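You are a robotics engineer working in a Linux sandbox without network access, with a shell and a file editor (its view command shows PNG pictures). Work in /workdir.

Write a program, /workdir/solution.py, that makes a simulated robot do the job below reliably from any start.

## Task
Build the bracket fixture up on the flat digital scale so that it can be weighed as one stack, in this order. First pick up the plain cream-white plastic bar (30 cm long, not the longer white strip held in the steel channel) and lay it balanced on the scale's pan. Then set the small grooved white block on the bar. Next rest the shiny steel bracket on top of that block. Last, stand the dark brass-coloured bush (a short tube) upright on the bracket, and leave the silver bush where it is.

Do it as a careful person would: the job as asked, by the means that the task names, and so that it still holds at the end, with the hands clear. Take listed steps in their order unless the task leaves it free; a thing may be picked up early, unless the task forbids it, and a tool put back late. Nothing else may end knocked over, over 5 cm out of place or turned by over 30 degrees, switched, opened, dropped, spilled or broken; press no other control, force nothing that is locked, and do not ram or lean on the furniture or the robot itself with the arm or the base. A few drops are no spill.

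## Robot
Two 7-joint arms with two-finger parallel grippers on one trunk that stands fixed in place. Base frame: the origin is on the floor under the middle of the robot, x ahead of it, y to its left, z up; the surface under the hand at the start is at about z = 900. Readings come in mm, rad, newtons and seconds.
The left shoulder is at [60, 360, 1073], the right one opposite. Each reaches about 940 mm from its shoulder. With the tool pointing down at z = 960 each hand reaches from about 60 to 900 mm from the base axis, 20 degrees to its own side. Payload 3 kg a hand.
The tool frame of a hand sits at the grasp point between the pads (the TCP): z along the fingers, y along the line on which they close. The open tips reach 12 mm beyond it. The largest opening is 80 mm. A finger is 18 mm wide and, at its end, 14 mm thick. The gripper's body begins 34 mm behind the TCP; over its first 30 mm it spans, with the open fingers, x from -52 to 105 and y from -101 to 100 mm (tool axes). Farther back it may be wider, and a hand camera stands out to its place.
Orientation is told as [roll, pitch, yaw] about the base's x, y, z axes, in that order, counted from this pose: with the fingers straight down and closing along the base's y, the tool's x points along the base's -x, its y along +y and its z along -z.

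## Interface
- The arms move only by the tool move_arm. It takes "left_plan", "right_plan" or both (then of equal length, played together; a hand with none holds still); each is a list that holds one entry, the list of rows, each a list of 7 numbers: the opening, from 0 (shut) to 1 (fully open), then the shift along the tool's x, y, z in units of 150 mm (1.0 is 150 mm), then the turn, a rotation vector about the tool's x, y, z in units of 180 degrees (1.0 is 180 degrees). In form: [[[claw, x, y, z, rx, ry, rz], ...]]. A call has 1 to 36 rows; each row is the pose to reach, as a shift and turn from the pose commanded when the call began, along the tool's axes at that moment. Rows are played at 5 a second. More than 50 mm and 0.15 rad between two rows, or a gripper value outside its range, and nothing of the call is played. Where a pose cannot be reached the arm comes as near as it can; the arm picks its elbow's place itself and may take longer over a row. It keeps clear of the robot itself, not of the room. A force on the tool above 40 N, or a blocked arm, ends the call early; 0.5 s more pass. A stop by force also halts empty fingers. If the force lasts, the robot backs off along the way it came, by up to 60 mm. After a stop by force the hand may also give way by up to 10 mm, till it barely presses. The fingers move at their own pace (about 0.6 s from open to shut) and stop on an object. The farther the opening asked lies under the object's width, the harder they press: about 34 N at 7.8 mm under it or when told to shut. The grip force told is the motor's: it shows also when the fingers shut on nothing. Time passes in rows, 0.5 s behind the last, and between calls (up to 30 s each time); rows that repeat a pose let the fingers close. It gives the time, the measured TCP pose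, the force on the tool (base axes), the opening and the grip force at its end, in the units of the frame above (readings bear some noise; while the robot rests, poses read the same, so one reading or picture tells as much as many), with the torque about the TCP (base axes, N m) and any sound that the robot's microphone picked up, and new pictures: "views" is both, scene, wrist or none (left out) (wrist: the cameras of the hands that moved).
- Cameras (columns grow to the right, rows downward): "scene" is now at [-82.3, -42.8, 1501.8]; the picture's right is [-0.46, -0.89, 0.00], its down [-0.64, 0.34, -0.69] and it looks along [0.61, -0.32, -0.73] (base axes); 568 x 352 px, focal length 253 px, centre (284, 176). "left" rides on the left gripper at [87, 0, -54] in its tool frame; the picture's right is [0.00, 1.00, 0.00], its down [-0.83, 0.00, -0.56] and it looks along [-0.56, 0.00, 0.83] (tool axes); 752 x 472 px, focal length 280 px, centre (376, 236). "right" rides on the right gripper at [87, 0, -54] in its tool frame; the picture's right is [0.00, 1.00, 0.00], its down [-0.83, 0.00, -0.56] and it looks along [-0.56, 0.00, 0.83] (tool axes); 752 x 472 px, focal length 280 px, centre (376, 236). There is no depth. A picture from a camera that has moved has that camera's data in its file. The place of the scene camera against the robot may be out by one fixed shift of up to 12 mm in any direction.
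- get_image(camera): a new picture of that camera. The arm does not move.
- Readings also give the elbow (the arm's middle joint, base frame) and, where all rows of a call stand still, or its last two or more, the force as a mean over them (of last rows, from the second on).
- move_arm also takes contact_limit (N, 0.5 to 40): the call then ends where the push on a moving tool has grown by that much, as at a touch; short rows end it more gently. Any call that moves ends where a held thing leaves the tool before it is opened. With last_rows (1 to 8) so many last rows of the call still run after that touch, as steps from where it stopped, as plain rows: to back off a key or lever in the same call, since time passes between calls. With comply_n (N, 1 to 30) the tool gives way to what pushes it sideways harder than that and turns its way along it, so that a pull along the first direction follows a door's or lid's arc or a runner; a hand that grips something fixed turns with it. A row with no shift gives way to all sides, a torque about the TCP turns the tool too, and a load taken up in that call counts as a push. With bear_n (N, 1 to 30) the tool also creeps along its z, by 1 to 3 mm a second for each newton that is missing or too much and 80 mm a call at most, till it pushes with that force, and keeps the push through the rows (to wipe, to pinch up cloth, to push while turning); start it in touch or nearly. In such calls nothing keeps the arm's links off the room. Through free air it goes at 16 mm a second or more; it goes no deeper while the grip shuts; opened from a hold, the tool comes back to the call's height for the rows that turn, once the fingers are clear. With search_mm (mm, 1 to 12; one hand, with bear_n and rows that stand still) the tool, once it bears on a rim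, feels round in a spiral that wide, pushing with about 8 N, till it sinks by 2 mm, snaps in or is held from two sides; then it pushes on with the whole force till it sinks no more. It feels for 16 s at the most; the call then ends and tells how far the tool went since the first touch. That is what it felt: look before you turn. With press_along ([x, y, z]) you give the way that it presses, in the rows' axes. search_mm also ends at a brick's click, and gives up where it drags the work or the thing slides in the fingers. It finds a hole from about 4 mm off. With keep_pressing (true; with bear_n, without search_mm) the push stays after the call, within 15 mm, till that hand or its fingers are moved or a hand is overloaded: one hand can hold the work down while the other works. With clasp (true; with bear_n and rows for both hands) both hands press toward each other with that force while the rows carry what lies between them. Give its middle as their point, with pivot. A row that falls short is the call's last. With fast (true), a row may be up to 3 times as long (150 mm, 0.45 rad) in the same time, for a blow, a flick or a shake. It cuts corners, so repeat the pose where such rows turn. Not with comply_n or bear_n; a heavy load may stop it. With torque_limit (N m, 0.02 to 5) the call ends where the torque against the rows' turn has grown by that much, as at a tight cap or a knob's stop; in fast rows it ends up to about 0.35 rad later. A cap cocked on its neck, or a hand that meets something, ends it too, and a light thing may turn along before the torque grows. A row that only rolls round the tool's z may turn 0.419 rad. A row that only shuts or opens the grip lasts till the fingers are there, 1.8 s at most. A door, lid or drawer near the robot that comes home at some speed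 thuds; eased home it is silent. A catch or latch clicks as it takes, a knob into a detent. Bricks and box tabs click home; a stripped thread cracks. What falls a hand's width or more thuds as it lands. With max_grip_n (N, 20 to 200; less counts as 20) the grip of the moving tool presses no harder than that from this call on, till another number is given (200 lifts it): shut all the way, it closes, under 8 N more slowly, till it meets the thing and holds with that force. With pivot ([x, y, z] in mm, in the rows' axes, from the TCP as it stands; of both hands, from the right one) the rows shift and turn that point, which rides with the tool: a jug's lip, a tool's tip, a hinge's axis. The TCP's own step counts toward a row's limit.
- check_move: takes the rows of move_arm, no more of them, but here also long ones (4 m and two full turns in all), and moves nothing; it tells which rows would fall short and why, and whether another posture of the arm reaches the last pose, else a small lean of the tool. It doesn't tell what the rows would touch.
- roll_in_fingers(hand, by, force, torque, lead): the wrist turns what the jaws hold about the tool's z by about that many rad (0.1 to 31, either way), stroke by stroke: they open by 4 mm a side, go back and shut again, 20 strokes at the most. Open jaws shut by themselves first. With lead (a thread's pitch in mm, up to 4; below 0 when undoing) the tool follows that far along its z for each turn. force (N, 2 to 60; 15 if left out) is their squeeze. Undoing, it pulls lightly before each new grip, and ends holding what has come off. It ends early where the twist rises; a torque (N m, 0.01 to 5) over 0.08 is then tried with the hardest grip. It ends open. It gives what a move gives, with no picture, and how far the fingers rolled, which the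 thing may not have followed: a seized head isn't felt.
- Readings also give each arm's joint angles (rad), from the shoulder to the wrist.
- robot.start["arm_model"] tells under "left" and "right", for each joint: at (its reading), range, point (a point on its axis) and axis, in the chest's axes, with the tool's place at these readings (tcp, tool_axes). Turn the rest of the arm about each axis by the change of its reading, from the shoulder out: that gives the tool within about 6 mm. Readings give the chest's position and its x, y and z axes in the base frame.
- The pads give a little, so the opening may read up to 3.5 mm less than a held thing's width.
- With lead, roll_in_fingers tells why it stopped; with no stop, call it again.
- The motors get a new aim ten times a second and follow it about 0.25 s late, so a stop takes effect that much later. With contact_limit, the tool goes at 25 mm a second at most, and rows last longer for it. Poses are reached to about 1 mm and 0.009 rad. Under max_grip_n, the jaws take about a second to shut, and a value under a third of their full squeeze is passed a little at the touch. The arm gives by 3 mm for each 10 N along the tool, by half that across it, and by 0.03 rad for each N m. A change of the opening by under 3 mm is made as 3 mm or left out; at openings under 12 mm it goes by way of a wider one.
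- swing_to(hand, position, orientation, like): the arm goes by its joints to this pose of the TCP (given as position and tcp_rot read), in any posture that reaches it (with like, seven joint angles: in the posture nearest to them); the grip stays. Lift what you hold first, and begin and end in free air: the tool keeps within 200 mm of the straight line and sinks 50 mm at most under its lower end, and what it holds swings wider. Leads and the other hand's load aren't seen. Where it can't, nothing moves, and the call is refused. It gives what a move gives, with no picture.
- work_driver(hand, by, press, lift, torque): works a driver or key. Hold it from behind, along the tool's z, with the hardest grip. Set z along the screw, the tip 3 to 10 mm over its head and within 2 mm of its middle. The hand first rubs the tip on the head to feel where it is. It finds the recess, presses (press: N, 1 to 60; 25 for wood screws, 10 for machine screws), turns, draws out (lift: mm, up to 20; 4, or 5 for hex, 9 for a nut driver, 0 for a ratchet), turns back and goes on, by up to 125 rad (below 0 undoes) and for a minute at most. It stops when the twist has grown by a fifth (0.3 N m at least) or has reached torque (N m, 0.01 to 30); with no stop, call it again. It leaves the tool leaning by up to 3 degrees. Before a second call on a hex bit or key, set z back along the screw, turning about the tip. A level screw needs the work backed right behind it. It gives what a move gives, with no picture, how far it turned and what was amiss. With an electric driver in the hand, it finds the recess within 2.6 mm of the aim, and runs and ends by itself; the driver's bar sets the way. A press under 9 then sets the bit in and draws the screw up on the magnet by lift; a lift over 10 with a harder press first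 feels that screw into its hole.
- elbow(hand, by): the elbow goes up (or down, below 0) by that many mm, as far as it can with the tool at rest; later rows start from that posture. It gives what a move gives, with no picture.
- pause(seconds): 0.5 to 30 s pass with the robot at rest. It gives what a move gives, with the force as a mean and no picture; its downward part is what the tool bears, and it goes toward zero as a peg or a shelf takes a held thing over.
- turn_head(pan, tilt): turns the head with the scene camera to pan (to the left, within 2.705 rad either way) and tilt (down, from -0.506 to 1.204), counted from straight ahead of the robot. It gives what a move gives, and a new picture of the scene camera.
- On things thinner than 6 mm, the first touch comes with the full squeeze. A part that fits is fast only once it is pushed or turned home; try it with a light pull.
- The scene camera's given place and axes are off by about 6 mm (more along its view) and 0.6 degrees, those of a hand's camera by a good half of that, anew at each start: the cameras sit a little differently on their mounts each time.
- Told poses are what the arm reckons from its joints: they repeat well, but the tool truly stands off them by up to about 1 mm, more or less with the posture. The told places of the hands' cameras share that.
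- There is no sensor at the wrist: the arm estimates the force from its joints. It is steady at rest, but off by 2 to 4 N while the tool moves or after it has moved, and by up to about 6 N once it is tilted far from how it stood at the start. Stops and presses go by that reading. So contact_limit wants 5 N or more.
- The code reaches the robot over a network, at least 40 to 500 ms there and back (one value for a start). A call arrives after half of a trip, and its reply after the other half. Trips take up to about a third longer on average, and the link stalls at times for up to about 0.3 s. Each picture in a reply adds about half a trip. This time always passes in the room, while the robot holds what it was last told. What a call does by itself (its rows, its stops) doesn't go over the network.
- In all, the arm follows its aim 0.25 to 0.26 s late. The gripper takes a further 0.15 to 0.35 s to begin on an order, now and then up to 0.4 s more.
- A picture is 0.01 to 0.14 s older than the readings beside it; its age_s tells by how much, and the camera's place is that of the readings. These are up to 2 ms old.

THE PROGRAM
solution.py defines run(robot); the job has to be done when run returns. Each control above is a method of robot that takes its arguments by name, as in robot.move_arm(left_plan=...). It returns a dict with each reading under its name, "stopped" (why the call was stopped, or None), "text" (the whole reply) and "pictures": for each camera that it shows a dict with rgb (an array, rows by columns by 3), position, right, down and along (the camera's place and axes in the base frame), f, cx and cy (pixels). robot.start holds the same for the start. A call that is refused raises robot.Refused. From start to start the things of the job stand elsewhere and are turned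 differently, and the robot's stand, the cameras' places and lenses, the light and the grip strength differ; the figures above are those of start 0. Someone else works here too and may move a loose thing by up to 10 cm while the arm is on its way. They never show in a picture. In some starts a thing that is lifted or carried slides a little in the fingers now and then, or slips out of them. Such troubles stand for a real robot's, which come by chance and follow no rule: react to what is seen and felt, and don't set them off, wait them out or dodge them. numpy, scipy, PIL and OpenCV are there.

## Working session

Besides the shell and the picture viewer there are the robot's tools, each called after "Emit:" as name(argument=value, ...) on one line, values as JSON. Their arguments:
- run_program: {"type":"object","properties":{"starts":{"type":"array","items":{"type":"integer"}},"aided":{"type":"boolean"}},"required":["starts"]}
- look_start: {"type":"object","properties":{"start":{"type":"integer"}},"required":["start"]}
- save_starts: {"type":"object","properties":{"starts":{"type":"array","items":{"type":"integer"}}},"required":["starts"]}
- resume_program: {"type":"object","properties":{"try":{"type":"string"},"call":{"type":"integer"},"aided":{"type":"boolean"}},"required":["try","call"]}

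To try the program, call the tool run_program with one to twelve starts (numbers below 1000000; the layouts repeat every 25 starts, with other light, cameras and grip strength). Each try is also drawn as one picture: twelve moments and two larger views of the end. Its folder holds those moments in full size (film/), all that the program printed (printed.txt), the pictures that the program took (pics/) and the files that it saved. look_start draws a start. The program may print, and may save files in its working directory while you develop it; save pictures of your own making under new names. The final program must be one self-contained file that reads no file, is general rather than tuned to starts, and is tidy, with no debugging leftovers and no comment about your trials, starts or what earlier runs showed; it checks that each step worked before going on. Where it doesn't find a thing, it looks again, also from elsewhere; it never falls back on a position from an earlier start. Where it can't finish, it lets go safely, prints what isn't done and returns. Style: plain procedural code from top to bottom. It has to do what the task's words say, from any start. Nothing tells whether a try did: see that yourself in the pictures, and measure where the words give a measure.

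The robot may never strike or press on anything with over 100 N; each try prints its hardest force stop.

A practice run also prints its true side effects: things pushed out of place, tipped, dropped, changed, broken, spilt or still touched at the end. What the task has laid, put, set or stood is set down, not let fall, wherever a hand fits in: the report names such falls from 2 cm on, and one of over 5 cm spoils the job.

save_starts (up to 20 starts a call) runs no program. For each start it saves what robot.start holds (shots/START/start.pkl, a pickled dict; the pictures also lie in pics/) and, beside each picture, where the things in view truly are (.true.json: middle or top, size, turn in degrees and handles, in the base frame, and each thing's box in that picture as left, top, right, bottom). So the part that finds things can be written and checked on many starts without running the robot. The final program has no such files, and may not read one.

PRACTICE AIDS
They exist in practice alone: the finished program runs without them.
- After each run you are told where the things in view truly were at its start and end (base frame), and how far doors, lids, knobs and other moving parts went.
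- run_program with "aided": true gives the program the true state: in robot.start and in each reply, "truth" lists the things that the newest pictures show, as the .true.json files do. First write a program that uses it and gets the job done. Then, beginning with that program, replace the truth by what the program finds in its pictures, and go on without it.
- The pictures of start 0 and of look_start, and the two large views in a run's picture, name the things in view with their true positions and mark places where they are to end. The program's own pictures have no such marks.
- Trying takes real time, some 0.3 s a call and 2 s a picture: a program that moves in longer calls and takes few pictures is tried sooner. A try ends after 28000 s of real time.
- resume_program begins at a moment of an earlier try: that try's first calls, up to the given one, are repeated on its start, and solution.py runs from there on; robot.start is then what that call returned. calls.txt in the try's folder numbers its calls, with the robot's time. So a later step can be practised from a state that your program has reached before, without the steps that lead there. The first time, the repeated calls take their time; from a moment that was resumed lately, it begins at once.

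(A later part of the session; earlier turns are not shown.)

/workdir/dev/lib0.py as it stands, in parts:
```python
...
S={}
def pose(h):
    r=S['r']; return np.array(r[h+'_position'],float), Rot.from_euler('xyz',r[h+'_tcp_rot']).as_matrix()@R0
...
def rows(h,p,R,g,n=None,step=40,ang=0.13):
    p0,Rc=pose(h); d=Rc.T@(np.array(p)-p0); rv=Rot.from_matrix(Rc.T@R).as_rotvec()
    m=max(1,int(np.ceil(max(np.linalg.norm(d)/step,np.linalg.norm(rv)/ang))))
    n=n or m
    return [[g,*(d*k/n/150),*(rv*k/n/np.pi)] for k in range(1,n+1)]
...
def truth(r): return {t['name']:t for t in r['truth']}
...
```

View /workdir/runs/004_start3/film.png

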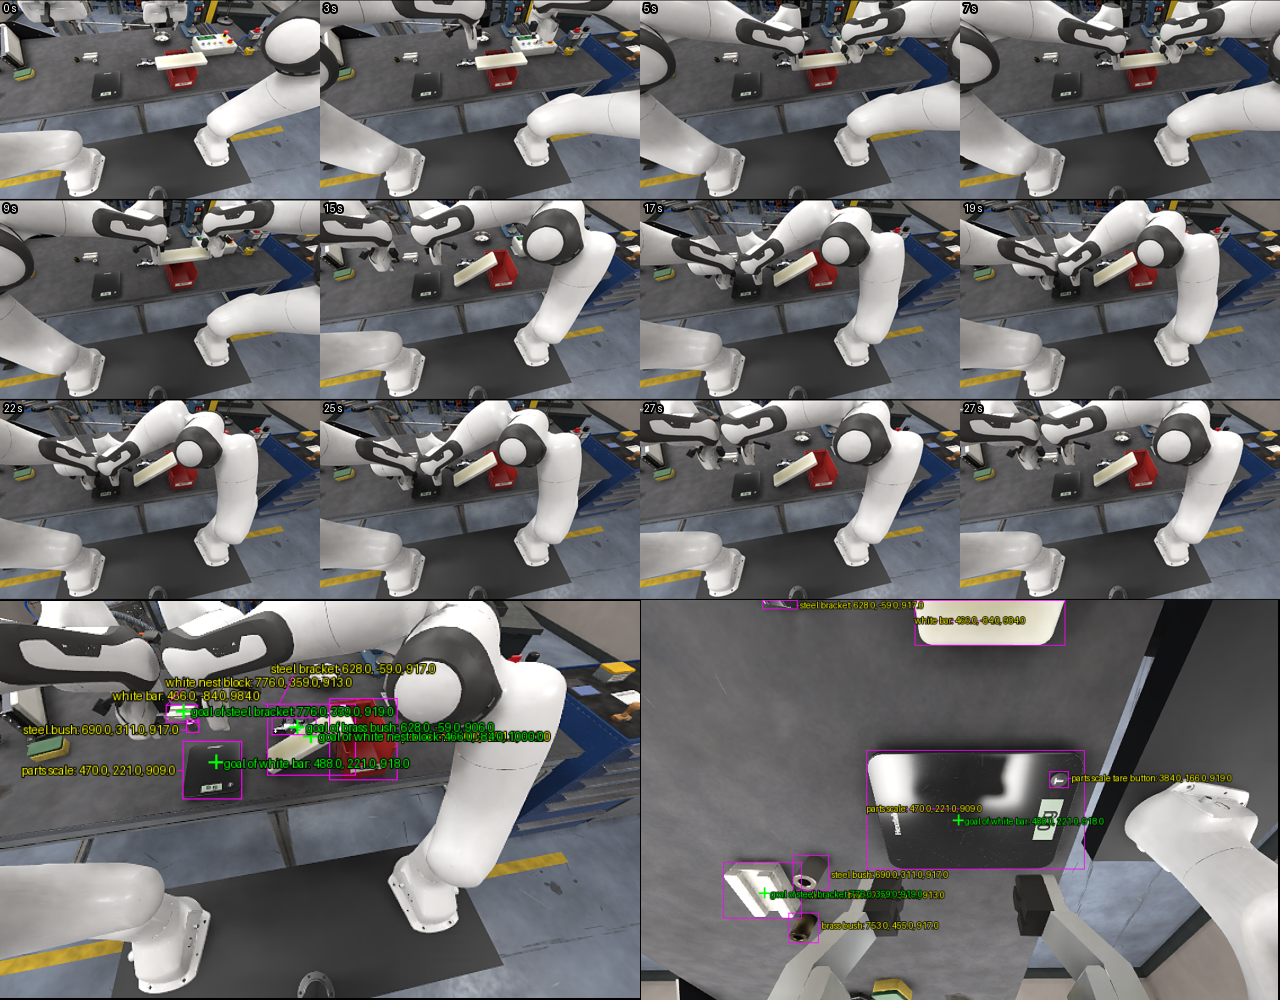

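```bash
cd /workdir && cat runs/004_start3/calls.txt; cat dev/lib0.py > solution.py; cat >> solution.py <<'E'
def run(robot):
    S['r']=robot.start
    g=0.6
    u=np.array([0,1.,0]); up=np.array([0,0,1.])
    def carry(d,n,views='none',**kw):
        out={}
        for h in ('left','right'):
            R=pose(h)[1]; dd=R.T@d
            out[h+'_plan']=[[[g,*(dd*k/n/150),0,0,0] for k in range(1,n+1)]]
        r=robot.move_arm(**out,**kw,views=views); S['r']=r
        t=truth(r).get('white bar',{})
        print(r['time'],r['stopped'],r['left_position'],r['right_position'],round(r['left_position'][1]-r['right_position'][1],1),r['left_force'],r['right_force'],t.get('centre'),t.get('foot_top_z'))
    for i in range(4): carry(u*60,6,clasp=True,bear_n=25)
    print('plain')
    for i in range(4): carry(u*60,6)
    print('long clasp')
    carry(-u*360,36,clasp=True,bear_n=25)
    print('long plain')
    carry(u*360,36)
    print('long clasp faster')
    carry(-u*360,24,clasp=True,bear_n=25)
    print('long plain faster')
    carry(u*360,24)
    print('long plain faster')
    carry(-u*360,15)
    print('long clasp faster')
    carry(u*360,15,clasp=True,bear_n=25)
E
```

```text
1 0.1 s check_move
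2 3.4 s move_arm
3 5.0 s move_arm
4 7.5 s move_arm
5 8.8 s move_arm
6 10.6 s pause
7 15.1 s move_arm
8 17.1 s move_arm
9 18.7 s move_arm
10 20.6 s pause
11 21.9 s move_arm
12 23.8 s pause
13 25.2 s move_arm
14 26.9 s move_arm
```

Emit:
resume_program(try="runs/004_start3", call=5, aided=true)

```text
start 3: the program ran to its end; ended at 56 s after 14 calls; force stops 0; side effects: red bin was pushed out of place; white bar was dropped, not set down; white bar was let fall 10 cm into its place; picture: runs/005_start3/film.png
truly, at the start (base frame, mm): white bar middle [460.0, -250.0, 1036.0], turned -90.0 degrees; parts scale pan top [488.0, 221.0, 918.0], turned -90.0 degrees; white nest block middle [776.0, 359.0, 913.0], turned 87.0 degrees; steel bracket middle [628.0, -59.0, 917.0], turned 83.0 degrees; brass bush middle [753.0, 455.0, 917.0], turned 61.0 degrees; parts bin middle [470.0, -250.0, 962.0], turned -90.0 degrees; parts scale middle [470.0, 221.0, 909.0], turned -90.0 degrees; parts scale tare button middle [384.0, 166.0, 919.0], slid to -0.0 (shut 0.0, open 2.0); steel bush middle [690.0, 311.0, 917.0], turned -90.0 degrees; blue reset button middle [695.0, -505.0, 977.0], slid to -0.0 (shut 0.0, open 4.0)
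truly, at the end (base frame, mm): white bar middle [448.0, 155.0, 929.0], turned -81.0 degrees; parts scale pan top [488.0, 221.0, 918.0], turned -90.0 degrees; white nest block middle [776.0, 359.0, 913.0], turned 87.0 degrees; steel bracket middle [628.0, -59.0, 917.0], turned 83.0 degrees; brass bush middle [753.0, 455.0, 917.0], turned 61.0 degrees; parts scale tare button middle [384.0, 166.0, 919.0], slid to -0.0 (shut 0.0, open 2.0); parts bin middle [472.0, -345.0, 962.0], turned -65.0 degrees; parts scale middle [470.0, 221.0, 909.0], turned -90.0 degrees; steel bush middle [690.0, 311.0, 917.0], turned -90.0 degrees
truly, parts that move: parts scale tare button slides from 0 (shut) to 2 (open) mm: -0 at the start, -0 to -0 on the way, -0 at the end; blue reset button slides from 0 (shut) to 4 (open) mm: -0 at the start, -0 to -0 on the way, -0 at the end; green push button slides from 0 (shut) to 4 (open) mm: -0 at the start, -0 to -0 on the way, -0 at the end; yellow weld button slides from 0 (shut) to 4 (open) mm: -0 at the start, -0 to -0 on the way, -0 at the end; white teach button slides from 0 (shut) to 4 (open) mm: -0 at the start, -0 to -0 on the way, -0 at the end; red main switch turns from 0 (shut) to 90 (open) degrees: 90 at the start, 90 to 90 on the way, 90 at the end; red emergency stop button slides from 0 (shut) to 8 (open) mm: 0 at the start, 0 to 0 on the way, 0 at the end
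10.8 None [460.2, -31.6, 1073.6] [459.8, -350.3, 1074.1] 318.7 [0.9, 11.4, -2.9] [0.7, -14.2, -3.8] [461.0, -191.0, 1073.0] [1061.0, 1085.0]
12.7 None [459.5, 28.2, 1072.7] [460.2, -290.2, 1073.1] 318.4 [1.8, 13.0, -1.8] [0.1, -16.8, -3.4] [460.0, -131.0, 1072.0] [1060.0, 1084.0]
14.5 None [459.2, 88.3, 1073.3] [460.7, -230.2, 1074.1] 318.5 [1.2, 10.9, -2.3] [0.6, -14.4, -4.1] [461.0, -71.0, 1073.0] [1061.0, 1085.0]
16.4 None [458.4, 147.6, 1072.6] [460.9, -170.5, 1073.8] 318.1 [2.1, 12.4, -3.1] [0.6, -13.7, -3.6] [459.0, -12.0, 1065.0] [1046.0, 1084.0]
plain
18.2 None [458.5, 207.5, 1073.3] [461.5, -110.3, 1073.7] 317.8 [1.7, 12.0, -3.3] [-0.7, -15.2, -3.0] [459.0, 49.0, 1064.0] [1044.0, 1084.0]
20.0 None [458.3, 267.5, 1072.9] [461.8, -50.5, 1074.1] 318.0 [1.5, 11.0, -1.8] [0.5, -14.2, -3.6] [459.0, 109.0, 1064.0] [1044.0, 1084.0]
21.9 None [458.6, 327.4, 1073.1] [462.6, 9.1, 1074.1] 318.3 [1.5, 12.6, -3.4] [-0.1, -15.4, -3.2] [459.0, 168.0, 1064.0] [1044.0, 1084.0]
23.7 None [458.2, 387.5, 1073.3] [463.6, 69.4, 1074.1] 318.1 [3.1, 11.8, -3.6] [-0.8, -15.9, -3.1] [460.0, 229.0, 1064.0] [1044.0, 1084.0]
long clasp
31.6 None [456.5, 28.0, 1073.5] [459.2, -288.6, 1072.7] 316.6 [1.0, 14.2, -2.0] [0.8, -12.0, -3.7] [423.0, -130.0, 1033.0] [982.0, 1083.0]
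long plain
39.5 None [452.5, 386.6, 1071.6] [464.9, 69.9, 1074.0] 316.7 [0.2, 11.1, -2.7] [0.1, -15.3, -4.5] [424.0, 227.0, 1032.0] [981.0, 1083.0]
long clasp faster
44.9 None [457.0, -55.5, 1074.7] [458.1, -207.2, 1072.9] 151.7 [0.7, 0.4, 1.5] [0.2, -0.8, -0.7] [448.0, 155.0, 929.0] [918.0, 940.0]
long plain faster
50.3 None [456.9, 304.2, 1074.2] [458.0, 153.3, 1073.1] 150.9 [1.5, -0.7, 0.6] [1.0, -2.2, -0.1] [448.0, 155.0, 929.0] [918.0, 940.0]
long plain faster
54.7 None [458.6, -54.8, 1073.0] [457.8, -206.6, 1072.1] 151.8 [0.4, -0.6, 1.0] [-0.1, -1.2, 0.4] [448.0, 155.0, 929.0] [918.0, 940.0]
long clasp faster
56.3 stopped in row 5 (right hand): the arm was blocked (forearm on the other arm); the commanded pose is now the measured one [458.8, 10.9, 1073.4] [462.2, -121.2, 1072.4] 132.1 [0.7, -1.3, 2.1] [0.7, -1.3, -0.6] [448.0, 155.0, 929.0] [918.0, 940.0]
```

```bash
cd /workdir && cat > dev/lib1.py <<'E'
import numpy as np, cv2, pickle
from scipy.spatial.transform import Rotation as Rot
R0=np.diag([-1.,1.,-1.])
S={}
UP=np.array([0,0,1.])
def Rz(a): return Rot.from_rotvec([0,0,a]).as_matrix()
def Ry(a): return Rot.from_rotvec([0,a,0]).as_matrix()
def ori(yaw,lean): return Rz(yaw)@Ry(lean)@R0
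def meas(h):
    r=S['r']; return np.array(r[h+'_position'],float), Rot.from_euler('xyz',r[h+'_tcp_rot']).as_matrix()@R0
def init(robot):
    S['r']=robot.start; S['robot']=robot
    for h in ('left','right'):
        p,R=meas(h); S[h]=(p,R); y=np.arctan2(-R[0,1],R[1,1]); M=Rz(-y)@R@R0
        S[h+'q']=np.array([*p,y,np.arctan2(M[0,2],M[2,2])]); S[h+'g']=robot.start[h+'_grip_width']/80
def move(goal,g=None,step=40,views='none',n=None,**kw):
    n=n or max(1,*[int(np.ceil(max(np.linalg.norm(np.array(q[:3])-S[h+'q'][:3])/step,np.linalg.norm(np.array(q[3:])-S[h+'q'][3:])/0.13))) for h,q in goal.items()])
    path={h:[S[h+'q']+(np.array(q)-S[h+'q'])*k/n for k in range(1,n+1)] for h,q in goal.items()}
    return play(path,g,views,**kw)
def play(path,g=None,views='none',**kw):
    n=len(next(iter(path.values())))
    for a in range(0,n,20):
        plan={}
        for h in path:
            if g is not None: S[h+'g']=g
            p,R=S[h]
            plan[h+'_plan']=[[[min(1,S[h+'g']),*(R.T@(q[:3]-p)/150),*(Rot.from_matrix(R.T@ori(*q[3:])).as_rotvec()/np.pi)] for q in path[h][a:a+20]]]
        r=S['robot'].move_arm(**plan,views=views if a+20>=n else 'none',**kw); S['r']=r
        for h in path:
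            q=path[h][a:a+20][-1]; S[h+'q']=q.copy(); S[h]=(q[:3].copy(),ori(*q[3:]))
            if r['stopped'] or np.linalg.norm(meas(h)[0]-q[:3])>6:
                print('  !',h,r['stopped'],np.round(q,2),meas(h)[0],extra(r))
                S[h]=meas(h); S[h+'q'][:3]=S[h][0]
        if r['stopped']: break
    return r
def extra(r): return [l for l in r['text'].split('\n') if not l.startswith(('left_','right_','chest','head','time','left joints','right joints'))]
def truth(r): return {t['name']:t for t in r['truth']}
E
cat dev/lib1.py > solution.py; cat >> solution.py <<'E'
def run(robot):
    init(robot)
    T=truth(robot.start)
    c=np.array(T['white bar']['centre']); pan=np.array(T['parts scale pan']['top'])
    out=[]
    move({'right':[560,-150,1250,0,0],'left':[470,250,1250,-np.pi/2,0]})
    for yaw in (0,np.pi/2):
        r=move({'right':[560,-150,1250,yaw,0],'left':[560,110,1240,-np.pi/2,-0.9]},views='wrist'); out.append((r['pictures']['left'],meas('right')))
    move({'right':[560,-250,1250,np.pi/2,0],'left':[470,250,1250,-np.pi/2,0]})
    t=np.radians(22); g=0.7
    def ends(c,a,s,gap=0):
        # c: middle of the bar's underside; a: heading of the left end; s: length of finger under the edge
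        o={}
        for h,b in (('left',a),('right',a+np.pi)):
            u=np.array([np.cos(b),np.sin(b),0]); yaw=a+np.pi-2*np.pi if h=='left' else a
            R=ori(yaw,-t)
            p=c+u*(150+gap)+R@np.array([9,0,s-12])
            o[h]=[*p,yaw,-t]
        return o
    def rep(tag,r):
        b=truth(r).get('white bar',{})
        print(tag,r['time'],r['left_position'],r['right_position'],r['left_force'],r['right_force'],b.get('centre'),b.get('foot_top_z'),b.get('yaw'))
    c0=c-11*UP; a=np.pi/2; s=18
    rep('above',move(ends(c0+100*UP,a,s,20),g))
    rep('down',move(ends(c0-4*UP,a,s,16),views='both'))
    rep('in',move(ends(c0-4*UP,a,s,0),step=8))
    rep('lift',move(ends(c0+40*UP,a,s,0),step=10,views='both'))
    p1=np.array([pan[0],pan[1],c0[2]+40]); p0=c0+40*UP
    def carry(p0,a0,p1,a1,n,**kw):
        E=[ends(p0+(p1-p0)*f,a0+(a1-a0)*f,s) for f in (0.5-0.5*np.cos(np.pi*np.arange(1,n+1)/n))]
        return play({h:[np.array(e[h]) for e in E] for h in ('left','right')},**kw)
    rep('carry',carry(p0,a,p1,a,20))
    rep('back',carry(p1,a,p0,a,20))
    rep('carry',carry(p0,a,p1,a,20))
    rep('turn',carry(p1,a,p1,a+1.2,20))
    rep('turn',carry(p1,a+1.2,p1,a,20))
    rep('turn',carry(p1,a,p1,a-1.2,20))
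    rep('turn',carry(p1,a-1.2,p1,a,20))
    zb=902+s*np.cos(t)+18*np.sin(t)
    p2=np.array([pan[0],pan[1],zb])
    rep('down',carry(p1,a,p2,a,15,views='both'))
    for gap in (1,2,3,4,6,8,14):
        rep('spread',move(ends(p2,a,s,gap),step=2))
    rep('up',move(ends(p2+150*UP,a,s,14),views='both'))
    pickle.dump(out,open('views.pkl','wb'))
E
```

```text
(no output)
```

Emit:
run_program(starts=[3], aided=true)

```text
start 3: the program crashed; ended at 36 s after 13 calls; force stops 0; side effects: white bar is still touched; picture: runs/006_start3/film.png
truly, at the start (base frame, mm): white bar middle [460.0, -250.0, 1036.0], turned -90.0 degrees; parts scale pan top [488.0, 221.0, 918.0], turned -90.0 degrees; white nest block middle [776.0, 359.0, 913.0], turned 87.0 degrees; steel bracket middle [628.0, -59.0, 917.0], turned 83.0 degrees; brass bush middle [753.0, 455.0, 917.0], turned 61.0 degrees; parts bin middle [470.0, -250.0, 962.0], turned -90.0 degrees; parts scale middle [470.0, 221.0, 909.0], turned -90.0 degrees; parts scale tare button middle [384.0, 166.0, 919.0], slid to -0.0 (shut 0.0, open 2.0); steel bush middle [690.0, 311.0, 917.0], turned -90.0 degrees; blue reset button middle [695.0, -505.0, 977.0], slid to -0.0 (shut 0.0, open 4.0)
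truly, at the end (base frame, mm): white bar middle [488.0, 218.0, 1062.0], turned -29.0 degrees; parts scale pan top [488.0, 221.0, 918.0], turned -90.0 degrees; white nest block middle [776.0, 359.0, 913.0], turned 87.0 degrees; steel bracket middle [628.0, -59.0, 917.0], turned 83.0 degrees; brass bush middle [753.0, 455.0, 917.0], turned 61.0 degrees; parts scale tare button middle [384.0, 166.0, 919.0], slid to -0.0 (shut 0.0, open 2.0); parts scale middle [470.0, 221.0, 909.0], turned -90.0 degrees; steel bush middle [690.0, 311.0, 917.0], turned -90.0 degrees; parts bin middle [470.0, -250.0, 962.0], turned -90.0 degrees
truly, parts that move: parts scale tare button slides from 0 (shut) to 2 (open) mm: -0 at the start, -0 to -0 on the way, -0 at the end; blue reset button slides from 0 (shut) to 4 (open) mm: -0 at the start, -0 to -0 on the way, -0 at the end; green push button slides from 0 (shut) to 4 (open) mm: -0 at the start, -0 to -0 on the way, -0 at the end; red main switch turns from 0 (shut) to 90 (open) degrees: 90 at the start, 90 to 90 on the way, 90 at the end
above 13.5 [459.8, -73.9, 1115.7] [460.4, -425.5, 1116.1] [0.0, 0.7, 1.2] [1.6, -0.6, 0.3] [460.0, -250.0, 1036.0] [1025.0, 1047.0] -90.0
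down 14.8 [459.5, -78.3, 1012.1] [459.7, -421.4, 1012.5] [0.7, -0.1, 2.2] [0.4, -0.6, 0.6] [460.0, -250.0, 1036.0] [1025.0, 1047.0] -90.0
in 16.0 [459.7, -94.2, 1012.2] [459.9, -406.0, 1011.9] [0.4, 1.8, 1.7] [1.1, -1.9, -0.3] [460.0, -250.0, 1036.0] [1025.0, 1047.0] -90.0
lift 17.6 [460.1, -92.6, 1054.1] [460.0, -407.3, 1055.3] [0.8, 3.7, -4.2] [1.1, -5.6, -4.6] [461.0, -250.0, 1068.0] [1056.0, 1081.0] -90.0
carry 22.4 [487.9, 379.5, 1055.6] [488.8, 64.0, 1054.5] [-0.2, 5.8, -3.1] [1.2, -8.8, -3.5] [489.0, 222.0, 1067.0] [1056.0, 1079.0] -90.0
back 27.1 [460.5, -91.4, 1054.5] [460.6, -407.7, 1056.0] [0.5, 7.8, -2.9] [1.3, -8.3, -3.2] [461.0, -250.0, 1067.0] [1054.0, 1080.0] -90.0
carry 31.8 [488.1, 380.1, 1055.7] [489.0, 63.4, 1055.0] [0.2, 6.5, -2.1] [2.3, -9.8, -3.6] [489.0, 221.0, 1067.0] [1055.0, 1078.0] -90.0
  ! left None [ 3.42510e+02  2.77560e+02  1.05607e+03 -3.70000e-01 -3.80000e-01] [ 347.7  295.1 1053.9] ['right hand out of reach, approached as far as the arm can: row 16 (row 16: the arm is stretched; short by 7.0 mm and 0.035 rad)']
  ! right None [ 6.33490e+02  1.64440e+02  1.05607e+03  2.77000e+00 -3.80000e-01] [ 626.2  139.7 1054.2] ['right hand out of reach, approached as far as the arm can: row 16 (row 16: the arm is stretched; short by 7.0 mm and 0.035 rad)']
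turn 35.6 [347.7, 295.1, 1053.9] [626.2, 139.7, 1054.2] [-7.0, 6.3, -4.5] [10.5, -6.9, -3.3] [488.0, 218.0, 1062.0] [1048.0, 1076.0] -29.0
Traceback (most recent call last):
  File "solution.py", line 73, in run
    rep('turn',carry(p1,a+1.2,p1,a,20))
               ~~~~~^^^^^^^^^^^^^^^^^^
  File "solution.py", line 68, in carry
    return play({h:[np.array(e[h]) for e in E] for h in ('left','right')},**kw)
  File "solution.py", line 28, in play
    r=S['robot'].move_arm(**plan,views=views if a+20>=n else 'none',**kw); S['r']=r
Refused: row 1 steps farther than a row can; nothing moved
```

```bash
cd /workdir && ls runs/006_start3/pics | grep png; python3 - <<'E'
from PIL import Image
import glob
f=sorted(glob.glob('runs/006_start3/pics/*left.png'))
W=Image.new('RGB',(1504,944))
for i,n in enumerate(f[1:5]):
    W.paste(Image.open(n),((i%2)*752,(i//2)*472))
W.save('/tmp/m0.png')
E
```

```text
000_left.png
000_right.png
000_scene.png
002_left.png
002_right.png
004_left.png
004_right.png
008_left.png
008_right.png
008_scene.png
010_left.png
010_right.png
010_scene.png
```

View /tmp/m0.png

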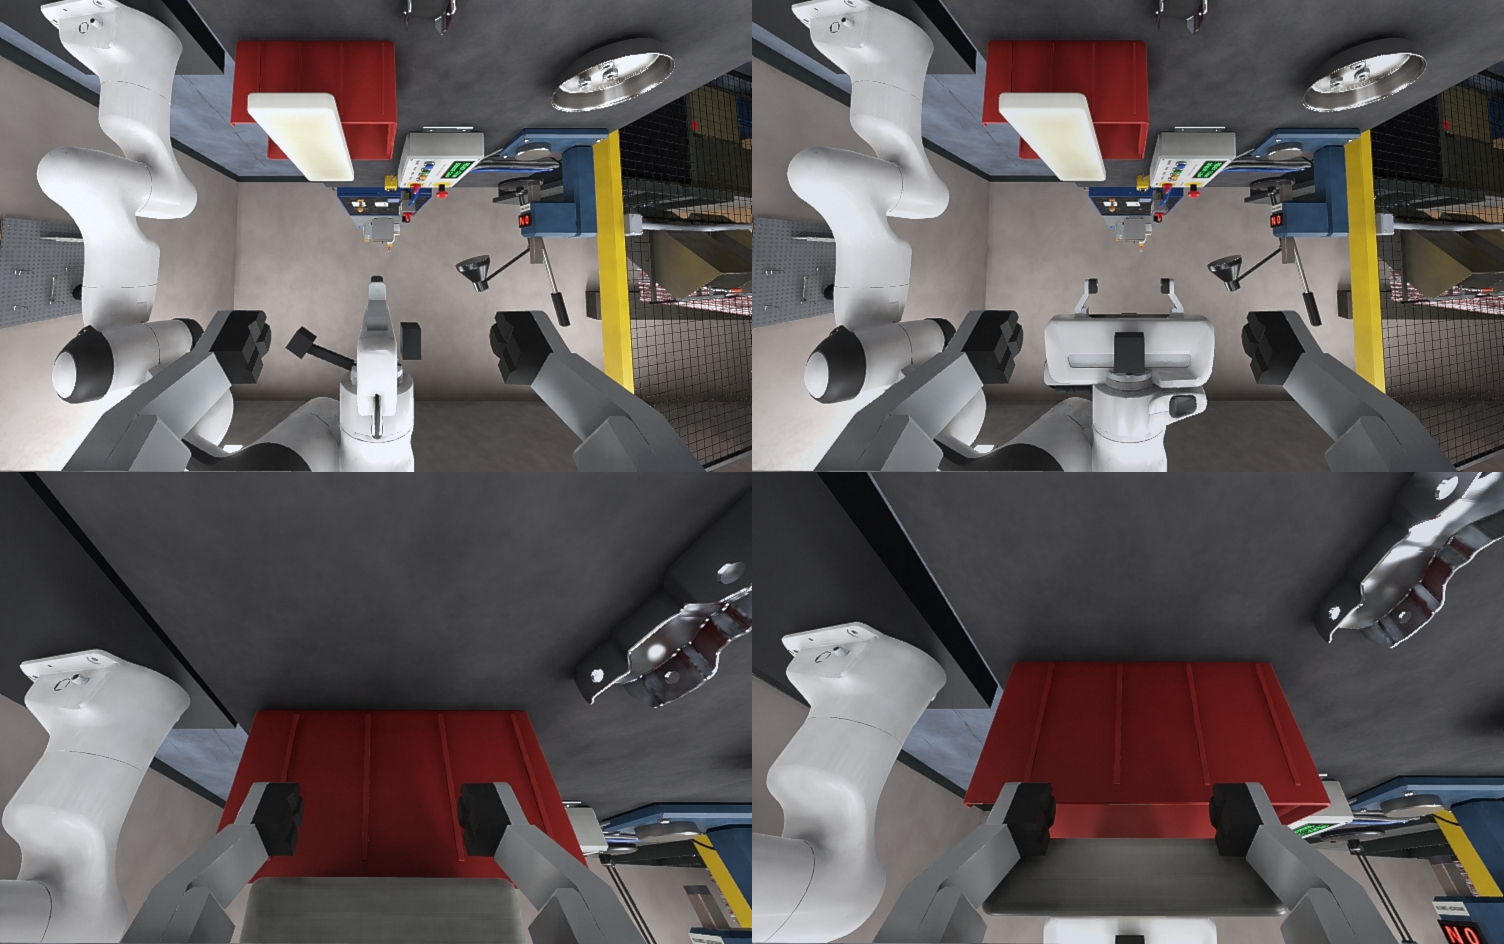

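```bash
cd /workdir
python3 - <<'E'
from PIL import Image
W=Image.new('RGB',(4*400,3*270))
for i,(s,h) in enumerate([(s,h) for s in (0,1,5,9,10,24) for h in ('left','right')]):
    W.paste(Image.open(f'shots/{s}/pics/000_{h}.png').crop((0,202,752,472)).resize((400,int(270*400/752*1.88))),((i%4)*400,(i//4)*270))
W.save('/tmp/m0.png')
import numpy as np
ims=np.array([np.array(Image.open(f'shots/{s}/pics/000_{h}.png').convert('RGB')) for s in range(27) for h in ('left','right')]).astype(float)
Image.fromarray(np.vstack([ims.mean(0)[272:],ims[2][272:],ims[19][272:]]).astype('uint8')).resize((1504,1200),Image.LANCZOS).save('/tmp/m1.png')
E
```

```text
(no output)
```

View /tmp/m1.png

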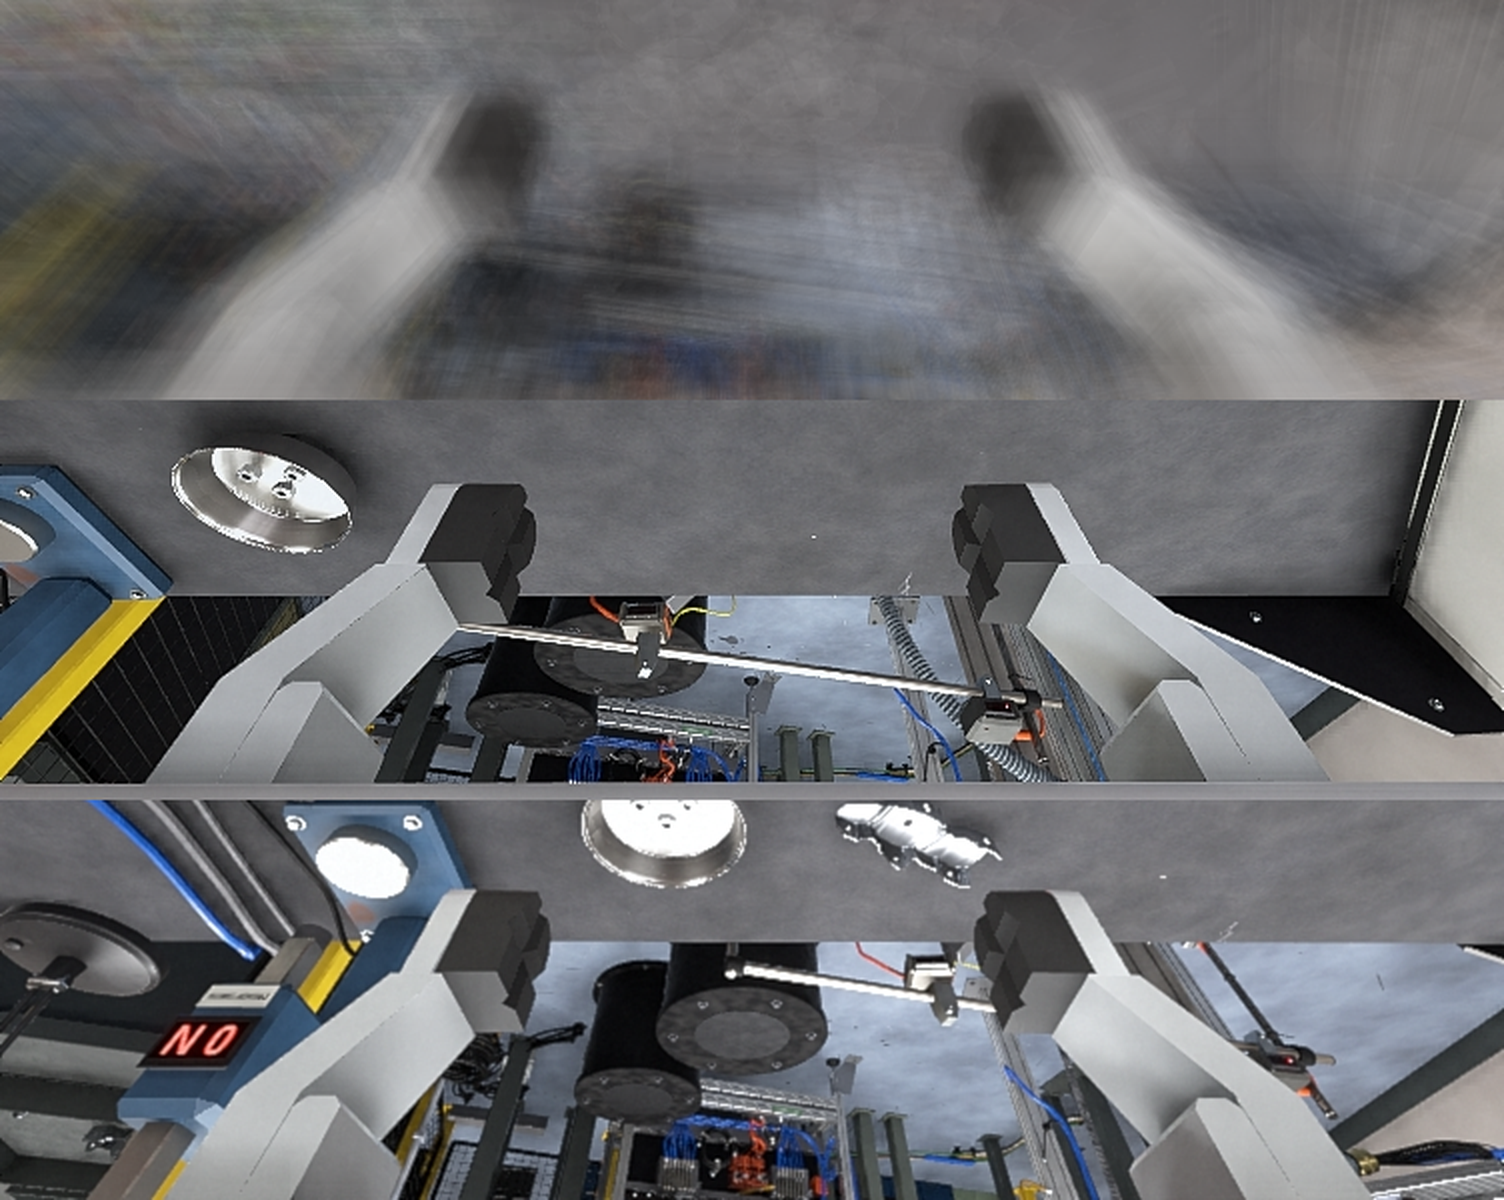

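```bash
cd /workdir && cat dev/lib1.py > solution.py; cat >> solution.py <<'E'
def run(robot):
    init(robot)
    T=truth(robot.start)
    out=[]
    def view(h,c,yaw,pitch,dist,name):
        lean=np.radians(34.25)-pitch
        R=ori(yaw,lean)
        p=np.array(c)-R@np.array([-0.5628,0,0.8265])*dist-R@np.array([87,0,-54])
        r=move({h:[*p,yaw,lean]},views='wrist')
        out.append((name,h,r['pictures'][h],r['truth'],meas(h)))
    move({'right':[350,-550,1250,0,0]})
    b=T['white nest block']; c=np.array(b['centre'])
    for yaw,pi,d in [(-2.8,0.1,160),(-1.6,0.5,200),(-0.8,0,250),(0,0.1,160),(0,0.7,200),(0.8,0.3,300),(1.6,0.1,160)]:
        view('left',c,yaw,pi,d,'block')
    b=T['steel bracket']; c=np.array(b['centre'])
    y=np.radians(b['yaw'])
    move({'left':[560,50,1100,0.8,0]})
    for k in range(2,-5,-1):
        for pi,d in [(0.05,150),(0.5,165),(0.9,185)]:
            view('left',c,y+k*np.pi/4,pi,d,'bracket')
    move({'left':[560,50,1100,y,0]})
    pickle.dump(out,open('views.pkl','wb'))
    # bush on the bracket, on the bench
    u=np.array([np.cos(y),np.sin(y),0]); v=np.array([-np.sin(y),np.cos(y),0])
    yaw=y-np.pi/2
    for off in (22,12,32,0,-20,-45):
        r=robot.get_image(camera='scene'); b=truth(r).get('brass bush') or truth(S['r'])['brass bush']; p=np.array(b['centre'])
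        move({'left':[p[0],p[1],1010,yaw,0]},0.6)
        move({'left':[p[0],p[1],p[2]+12,yaw,0]},step=20)
        r=move({'left':S['leftq']},0,n=4); w=r['left_grip_width']
        move({'left':[p[0],p[1],1000,yaw,0]})
        q=c+u*off
        move({'left':[q[0],q[1],1000,yaw,0]})
        move({'left':[q[0],q[1],950,yaw,0]},step=20)
        r=move({'left':[q[0],q[1],925,yaw,0]},step=2,contact_limit=6); z=r['left_position'][2]
        move({'left':S['leftq']},0.55,n=4)
        r=move({'left':[q[0],q[1],1010,yaw,0]},views='wrist'); t=truth(r); b=t['brass bush']; k=t['steel bracket']
        print('off',off,'w',w,'z',z,'bush',np.round((b['centre']-c)@np.array([u,v,UP]).T,1),b['tilt'],b['foot_top_z'],'brk',k['centre'],k['yaw'],k['tilt'],k['foot_top_z'])
E
sed -i "s/print('  !',h,r\['stopped'\].*/print('  !',h,(r['stopped'] or '')[:90],meas(h)[0],[e[:150] for e in extra(r) if 'stop' not in e])/" solution.py dev/lib1.py
```

```text
(no output)
```

Emit:
run_program(starts=[2], aided=true)

```text
start 2: the program ran to its end; ended at 150 s after 93 calls; force stops 0; side effects: bush tipped; picture: runs/007_start2/film.png
truly, at the start (base frame, mm): white bar middle [410.0, -300.0, 1036.0], turned -90.0 degrees; parts scale pan top [438.0, 144.0, 918.0], turned -90.0 degrees; white nest block middle [616.0, 393.0, 913.0], turned -112.0 degrees; steel bracket middle [591.0, -67.0, 917.0], turned -28.0 degrees; brass bush middle [435.0, -5.0, 917.0], turned 142.0 degrees; parts bin middle [420.0, -300.0, 962.0], turned -90.0 degrees; parts scale middle [420.0, 144.0, 909.0], turned -90.0 degrees; steel bush middle [640.0, 234.0, 917.0], turned -90.0 degrees; parts scale tare button middle [334.0, 89.0, 919.0], slid to -0.0 (shut 0.0, open 2.0); blue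 reset button middle [645.0, -555.0, 977.0], slid to -0.0 (shut 0.0, open 4.0)
truly, at the end (base frame, mm): white bar middle [410.0, -300.0, 1036.0], turned -90.0 degrees; parts scale pan top [438.0, 144.0, 918.0], turned -90.0 degrees; white nest block middle [616.0, 393.0, 913.0], turned -112.0 degrees; steel bracket middle [591.0, -67.0, 917.0], turned -28.0 degrees; brass bush middle [551.0, -46.0, 917.0], turned 62.0 degrees; parts scale middle [420.0, 144.0, 909.0], turned -90.0 degrees; parts scale tare button middle [334.0, 89.0, 919.0], slid to -0.0 (shut 0.0, open 2.0); parts bin middle [420.0, -300.0, 962.0], turned -90.0 degrees; steel bush middle [640.0, 234.0, 917.0], turned -90.0 degrees; blue reset button middle [645.0, -555.0, 977.0], slid to -0.0 (shut 0.0, open 4.0); green push button middle [645.0, -603.0, 977.0], slid to -0.0 (shut 0.0, open 4.0); steel parts dish middle [873.0, -275.0, 921.0], turned -90.0 degrees; nut middle [858.0, -299.0, 918.0], turned -50.0 degrees; yellow weld button middle [645.0, -651.0, 977.0], slid to -0.0 (shut 0.0, open 4.0); nut middle [882.0, -277.0, 918.0], turned -70.0 degrees; white teach button middle [645.0, -699.0, 977.0], slid to -0.0 (shut 0.0, open 4.0)
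truly, parts that move: parts scale tare button slides from 0 (shut) to 2 (open) mm: -0 at the start, -0 to -0 on the way, -0 at the end; blue reset button slides from 0 (shut) to 4 (open) mm: -0 at the start, -0 to -0 on the way, -0 at the end; green push button slides from 0 (shut) to 4 (open) mm: -0 at the start, -0 to -0 on the way, -0 at the end; yellow weld button slides from 0 (shut) to 4 (open) mm: -0 at the start, -0 to -0 on the way, -0 at the end; white teach button slides from 0 (shut) to 4 (open) mm: -0 at the start, -0 to -0 on the way, -0 at the end
  ! left  [612.  -84.4 980.5] ['left hand out of reach, approached as far as the arm can: row 8 (row 8: the arm is stretched; short by 4.0 mm and 0.052 rad)']
  ! left  [597.4 -98.4 978.9] ['left hand out of reach, approached as far as the arm can: row 9 (row 9: the arm is stretched; short by 8.0 mm and 0.105 rad)']
  ! left stopped in row 5 (left hand): the held thing left the tool; the commanded pose is now the  [ 610.6  -76.8 1000.2] []
  ! left stopped in row 6 (left hand): the force on the tool changed by as much as was asked; the c [610.7 -76.8 943.7] []
off 22 w 29.4 z 943.7 bush [24.3 -7.4  0. ] 90 [899.0, 936.0] brk [591.0, -67.0, 917.0] -28.0 0 [900.0, 934.0]
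  ! left stopped in row 13 (left hand): the force on the tool changed by as much as was asked; the  [601.7 -73.2 928.6] []
off 12 w 35.1 z 928.6 bush [12.1  0.7  0. ] 90 [899.0, 936.0] brk [591.0, -67.0, 917.0] -28.0 0 [900.0, 934.0]
  ! left stopped in row 10 (left hand): the force on the tool changed by as much as was asked; the  [619.3 -82.1 937.5] []
off 32 w 35.1 z 937.5 bush [32.6  0.4  0. ] 90 [899.0, 936.0] brk [591.0, -67.0, 917.0] -28.0 0 [900.0, 934.0]
  ! left stopped in row 13 (left hand): the force on the tool changed by as much as was asked; the  [590.5 -66.9 928.9] []
off 0 w 34.8 z 928.9 bush [0. 0. 0.] 90 [899.0, 936.0] brk [591.0, -67.0, 917.0] -28.0 0 [900.0, 934.0]
  ! left stopped in row 13 (left hand): the force on the tool changed by as much as was asked; the  [573.3 -57.5 928.7] []
off -20 w 34.8 z 928.7 bush [-19.2  -0.    0. ] 90 [899.0, 936.0] brk [591.0, -67.0, 917.0] -28.0 0 [900.0, 934.0]
  ! left stopped in row 13 (left hand): the force on the tool changed by as much as was asked; the  [551.2 -46.3 929.1] []
off -45 w 34.8 z 929.1 bush [-45.2  -0.2   0. ] 90 [899.0, 936.0] brk [591.0, -67.0, 917.0] -28.0 0 [900.0, 935.0]
```

```bash
cd /workdir && cat > dev/cal.py <<'E'
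import pickle,numpy as np,cv2
from scipy.spatial.transform import Rotation as Rot
from scipy.optimize import least_squares
from scipy.ndimage import map_coordinates, gaussian_filter
o=pickle.load(open('runs/007_start2/views.pkl','rb'))
def cam(p,x):
    A=np.array([p['right'],p['down'],p['along']]).T
    return p['position']+A@x[:3], A@Rot.from_rotvec(x[3:6]).as_matrix()
def proj(p,x,P):
    c,A=cam(p,x); q=(P-c)@A
    return np.stack([p['cx']-.5+p['f']*q[...,0]/q[...,2],p['cy']-.5+p['f']*q[...,1]/q[...,2]],-1)
if __name__=='__main__':
    # silhouette of the block (hull of its box with chamfer ch)
    B=[v for v in o if v[0]=='block']
    def boxpts(z):
        bx,by,yaw,L,W,H=z
        pts=[]
        ch=1.2
        for sx in(-1,1):
            for sy in(-1,1):
                pts+=[[sx*(L-ch),sy*W,H-ch],[sx*L,sy*(W-ch),H-ch],[sx*(L-ch),sy*(W-ch),H],[sx*L,sy*(W-ch),ch],[sx*(L-ch),sy*W,ch]]
        return np.array(pts)@Rot.from_rotvec([0,0,yaw]).as_matrix().T+[bx,by,900]
    x=np.array([0,0,0,0,0,0,616,393,np.radians(-112),50,30,26.])
    for it,rad in enumerate([12,6,3,2]):
        obs=[]
        for v in B:
            p=v[2]; g=gaussian_filter(p['rgb'].mean(2),0.7); P=boxpts(x[6:]); uv=proj(p,x,P)
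            hull=cv2.convexHull(uv.astype('f4'),returnPoints=False)[:,0]; cen=uv.mean(0)
            for a,b in zip(hull,np.roll(hull,-1)):
                d=uv[b]-uv[a]; l=np.linalg.norm(d)
                if np.linalg.norm(P[a]-P[b])<40 or min(P[a][2],P[b][2])<910: continue
                n=np.array([d[1],-d[0]])/l; n*=np.sign(n@(uv[a]-cen))
                short=np.linalg.norm(P[a]-P[b])<70
                for f in ([.08,.15,.22,.78,.85,.92] if short else np.linspace(.1,.9,10)):
                    q=uv[a]+d*f; s=np.arange(-rad,rad+.01,.1); pts=q+s[:,None]*n
                    pr=map_coordinates(g,[pts[:,1],pts[:,0]],order=3); k=np.argmin(np.gradient(pr))
                    obs.append((p,a,b,pts[k]))
        def res(x):
            P=boxpts(x[6:]); r=[]
            for p,a,b,q in obs:
                u=proj(p,x,P[[a,b]]); d=u[1]-u[0]; r.append((d[0]*(q-u[0])[1]-d[1]*(q-u[0])[0])/np.linalg.norm(d))
            return np.r_[r,(x[9:]-[50,30,26])*[1,1,10]]
        s=least_squares(res,x,loss='soft_l1',f_scale=.5); x=s.x
        print(np.round(x[:3],2),np.round(np.degrees(x[3:6]),2),np.round(x[6:8],2),np.degrees(x[8]),x[9:],np.std(s.fun))
    np.save('dev/cal.npy',x[:6])
E
python3 dev/cal.py
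cat > dev/brk.py <<'E'
import sys; sys.path.insert(0,'dev')
from cal import *
x=np.load('dev/cal.npy')
V=[v for v in o if v[0]=='bracket']
y=np.radians(-28); Rb=Rot.from_rotvec([0,0,y]).as_matrix(); c=np.array([591,-67,900.])
xs=np.arange(-90,90,.5); ys=np.arange(-40,40,.5); zs=np.arange(-2,40,.5)
G=np.stack(np.meshgrid(xs,ys,zs,indexing='ij'),-1); P=G@Rb.T+c
E=[]
for v in V:
    p=v[2]; g=p['rgb'].mean(2).astype('f4')
    m=np.hypot(gaussian_filter(g,.7,order=(0,1)),gaussian_filter(g,.7,order=(1,0))); m=gaussian_filter(m,.8)
    m=m/(m+10)
    uv=proj(p,x,P).astype('f4')
    E.append(cv2.remap(m,uv[...,0].reshape(len(xs),-1),uv[...,1].reshape(len(xs),-1),cv2.INTER_LINEAR).reshape(G.shape[:3]).astype('f2'))
E=np.array(E); M=np.mean(E.astype('f4'),0); np.save('dev/brkvol.npy',M)
import matplotlib; matplotlib.use('Agg'); import matplotlib.pyplot as plt
fig,a=plt.subplots(4,1,figsize=(14,15),gridspec_kw={'height_ratios':[2,2,1,1]})
a[0].imshow(M[:,:,zs<9].max(2).T,origin='lower',extent=[-90,90,-40,40],vmin=.3,cmap='gray'); a[0].set_title('z<9')
a[1].imshow(M[:,:,zs>=11].max(2).T,origin='lower',extent=[-90,90,-40,40],vmin=.3,cmap='gray'); a[1].set_title('z>11')
a[2].imshow(M[:,ys>3].max(1).T,origin='lower',extent=[-90,90,-2,40],vmin=.3,cmap='gray'); a[2].set_title('y>0')
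a[3].imshow(M[:,ys<-15].max(1).T,origin='lower',extent=[-90,90,-2,40],vmin=.3,cmap='gray'); a[3].set_title('y<0')
for b in a: b.set_xticks(np.arange(-90,91,10)); b.grid(alpha=.3,color='c')
plt.tight_layout(); plt.savefig('/tmp/m0.png',dpi=90)
E
python3 dev/brk.py
```

```text
[3.8  0.6  2.07] [-0.23  0.5  -0.99] [616.11 393.51] -111.38632570445569 [50.63053033 30.59975172 25.98671504] 1.0029003310847842
[4.08 0.96 3.06] [-0.15  0.45 -0.35] [616.14 393.61] -112.10179521794296 [50.52890051 30.44829615 25.98826313] 0.19271420812347123
[4.07 0.94 3.1 ] [-0.16  0.46 -0.31] [616.14 393.61] -112.13447311693997 [50.51327379 30.43897486 25.98828099] 0.18874889942528833
[4.08 0.94 3.05] [-0.16  0.45 -0.3 ] [616.14 393.61] -112.14884002299887 [50.53292871 30.45143523 25.98776184] 0.1930368476668031Traceback (most recent call last):
  File "/workdir/dev/brk.py", line 16, in <module>
    import matplotlib; matplotlib.use('Agg'); import matplotlib.pyplot as plt
    ^^^^^^^^^^^^^^^^^
ModuleNotFoundError: No module named 'matplotlib'
```

```bash
cd /workdir && python3 - <<'E'
s=open('dev/brk.py').read()
s=s[:s.index('import matplotlib')]
open('dev/brk.py','w').write(s)
E
python3 dev/brk.py; cat > dev/brkshow.py <<'E'
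import numpy as np,cv2
M=np.load('dev/brkvol.npy'); xs=np.arange(-90,90,.5); ys=np.arange(-40,40,.5); zs=np.arange(-2,40,.5)
def panel(A,y0,title,lines=()):
    im=np.clip((A.T[::-1]-.3)/.4,0,1)*255; im=cv2.resize(im.astype('u1'),None,fx=4,fy=4,interpolation=cv2.INTER_CUBIC); im=cv2.cvtColor(im,cv2.COLOR_GRAY2BGR); H=im.shape[0]
    ov=im.copy()
    for x in range(-90,90,10):
        cv2.line(ov,((x+90)*8+2,0),((x+90)*8+2,H),(255,255,0),1); cv2.putText(im,str(x),((x+90)*8+4,H-4),0,.45,(0,255,255),1)
    for y in range(-40,41,10):
        r=int(H-(y-y0)*8-2); cv2.line(ov,(0,r),(1440,r),(255,255,0),1); cv2.putText(im,str(y),(2,r),0,.45,(0,255,255),1)
    im=cv2.addWeighted(im,.8,ov,.2,0)
    for L in lines: cv2.polylines(im,[np.array([[(a+90)*8+2,H-(b-y0)*8-2] for a,b in L]).astype('i4')],False,(0,0,255),1)
    cv2.putText(im,title,(60,20),0,.7,(0,255,0),2); return im
if __name__=='__main__':
    cv2.imwrite('/tmp/m0.png',np.vstack([panel(M[:,:,zs<8].max(2),-40,'z<8'),panel(M[:,:,zs>=11].max(2),-40,'z>11')]))
    cv2.imwrite('/tmp/m1.png',np.vstack([panel(M[:,ys>8].max(1),-2,'y>8'),panel(M[:,ys<-15].max(1),-2,'y<-15'),panel(M[:,abs(ys+3)<8].max(1),-2,'mid')]))
E
python3 dev/brkshow.py
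```

```text
(no output)
```

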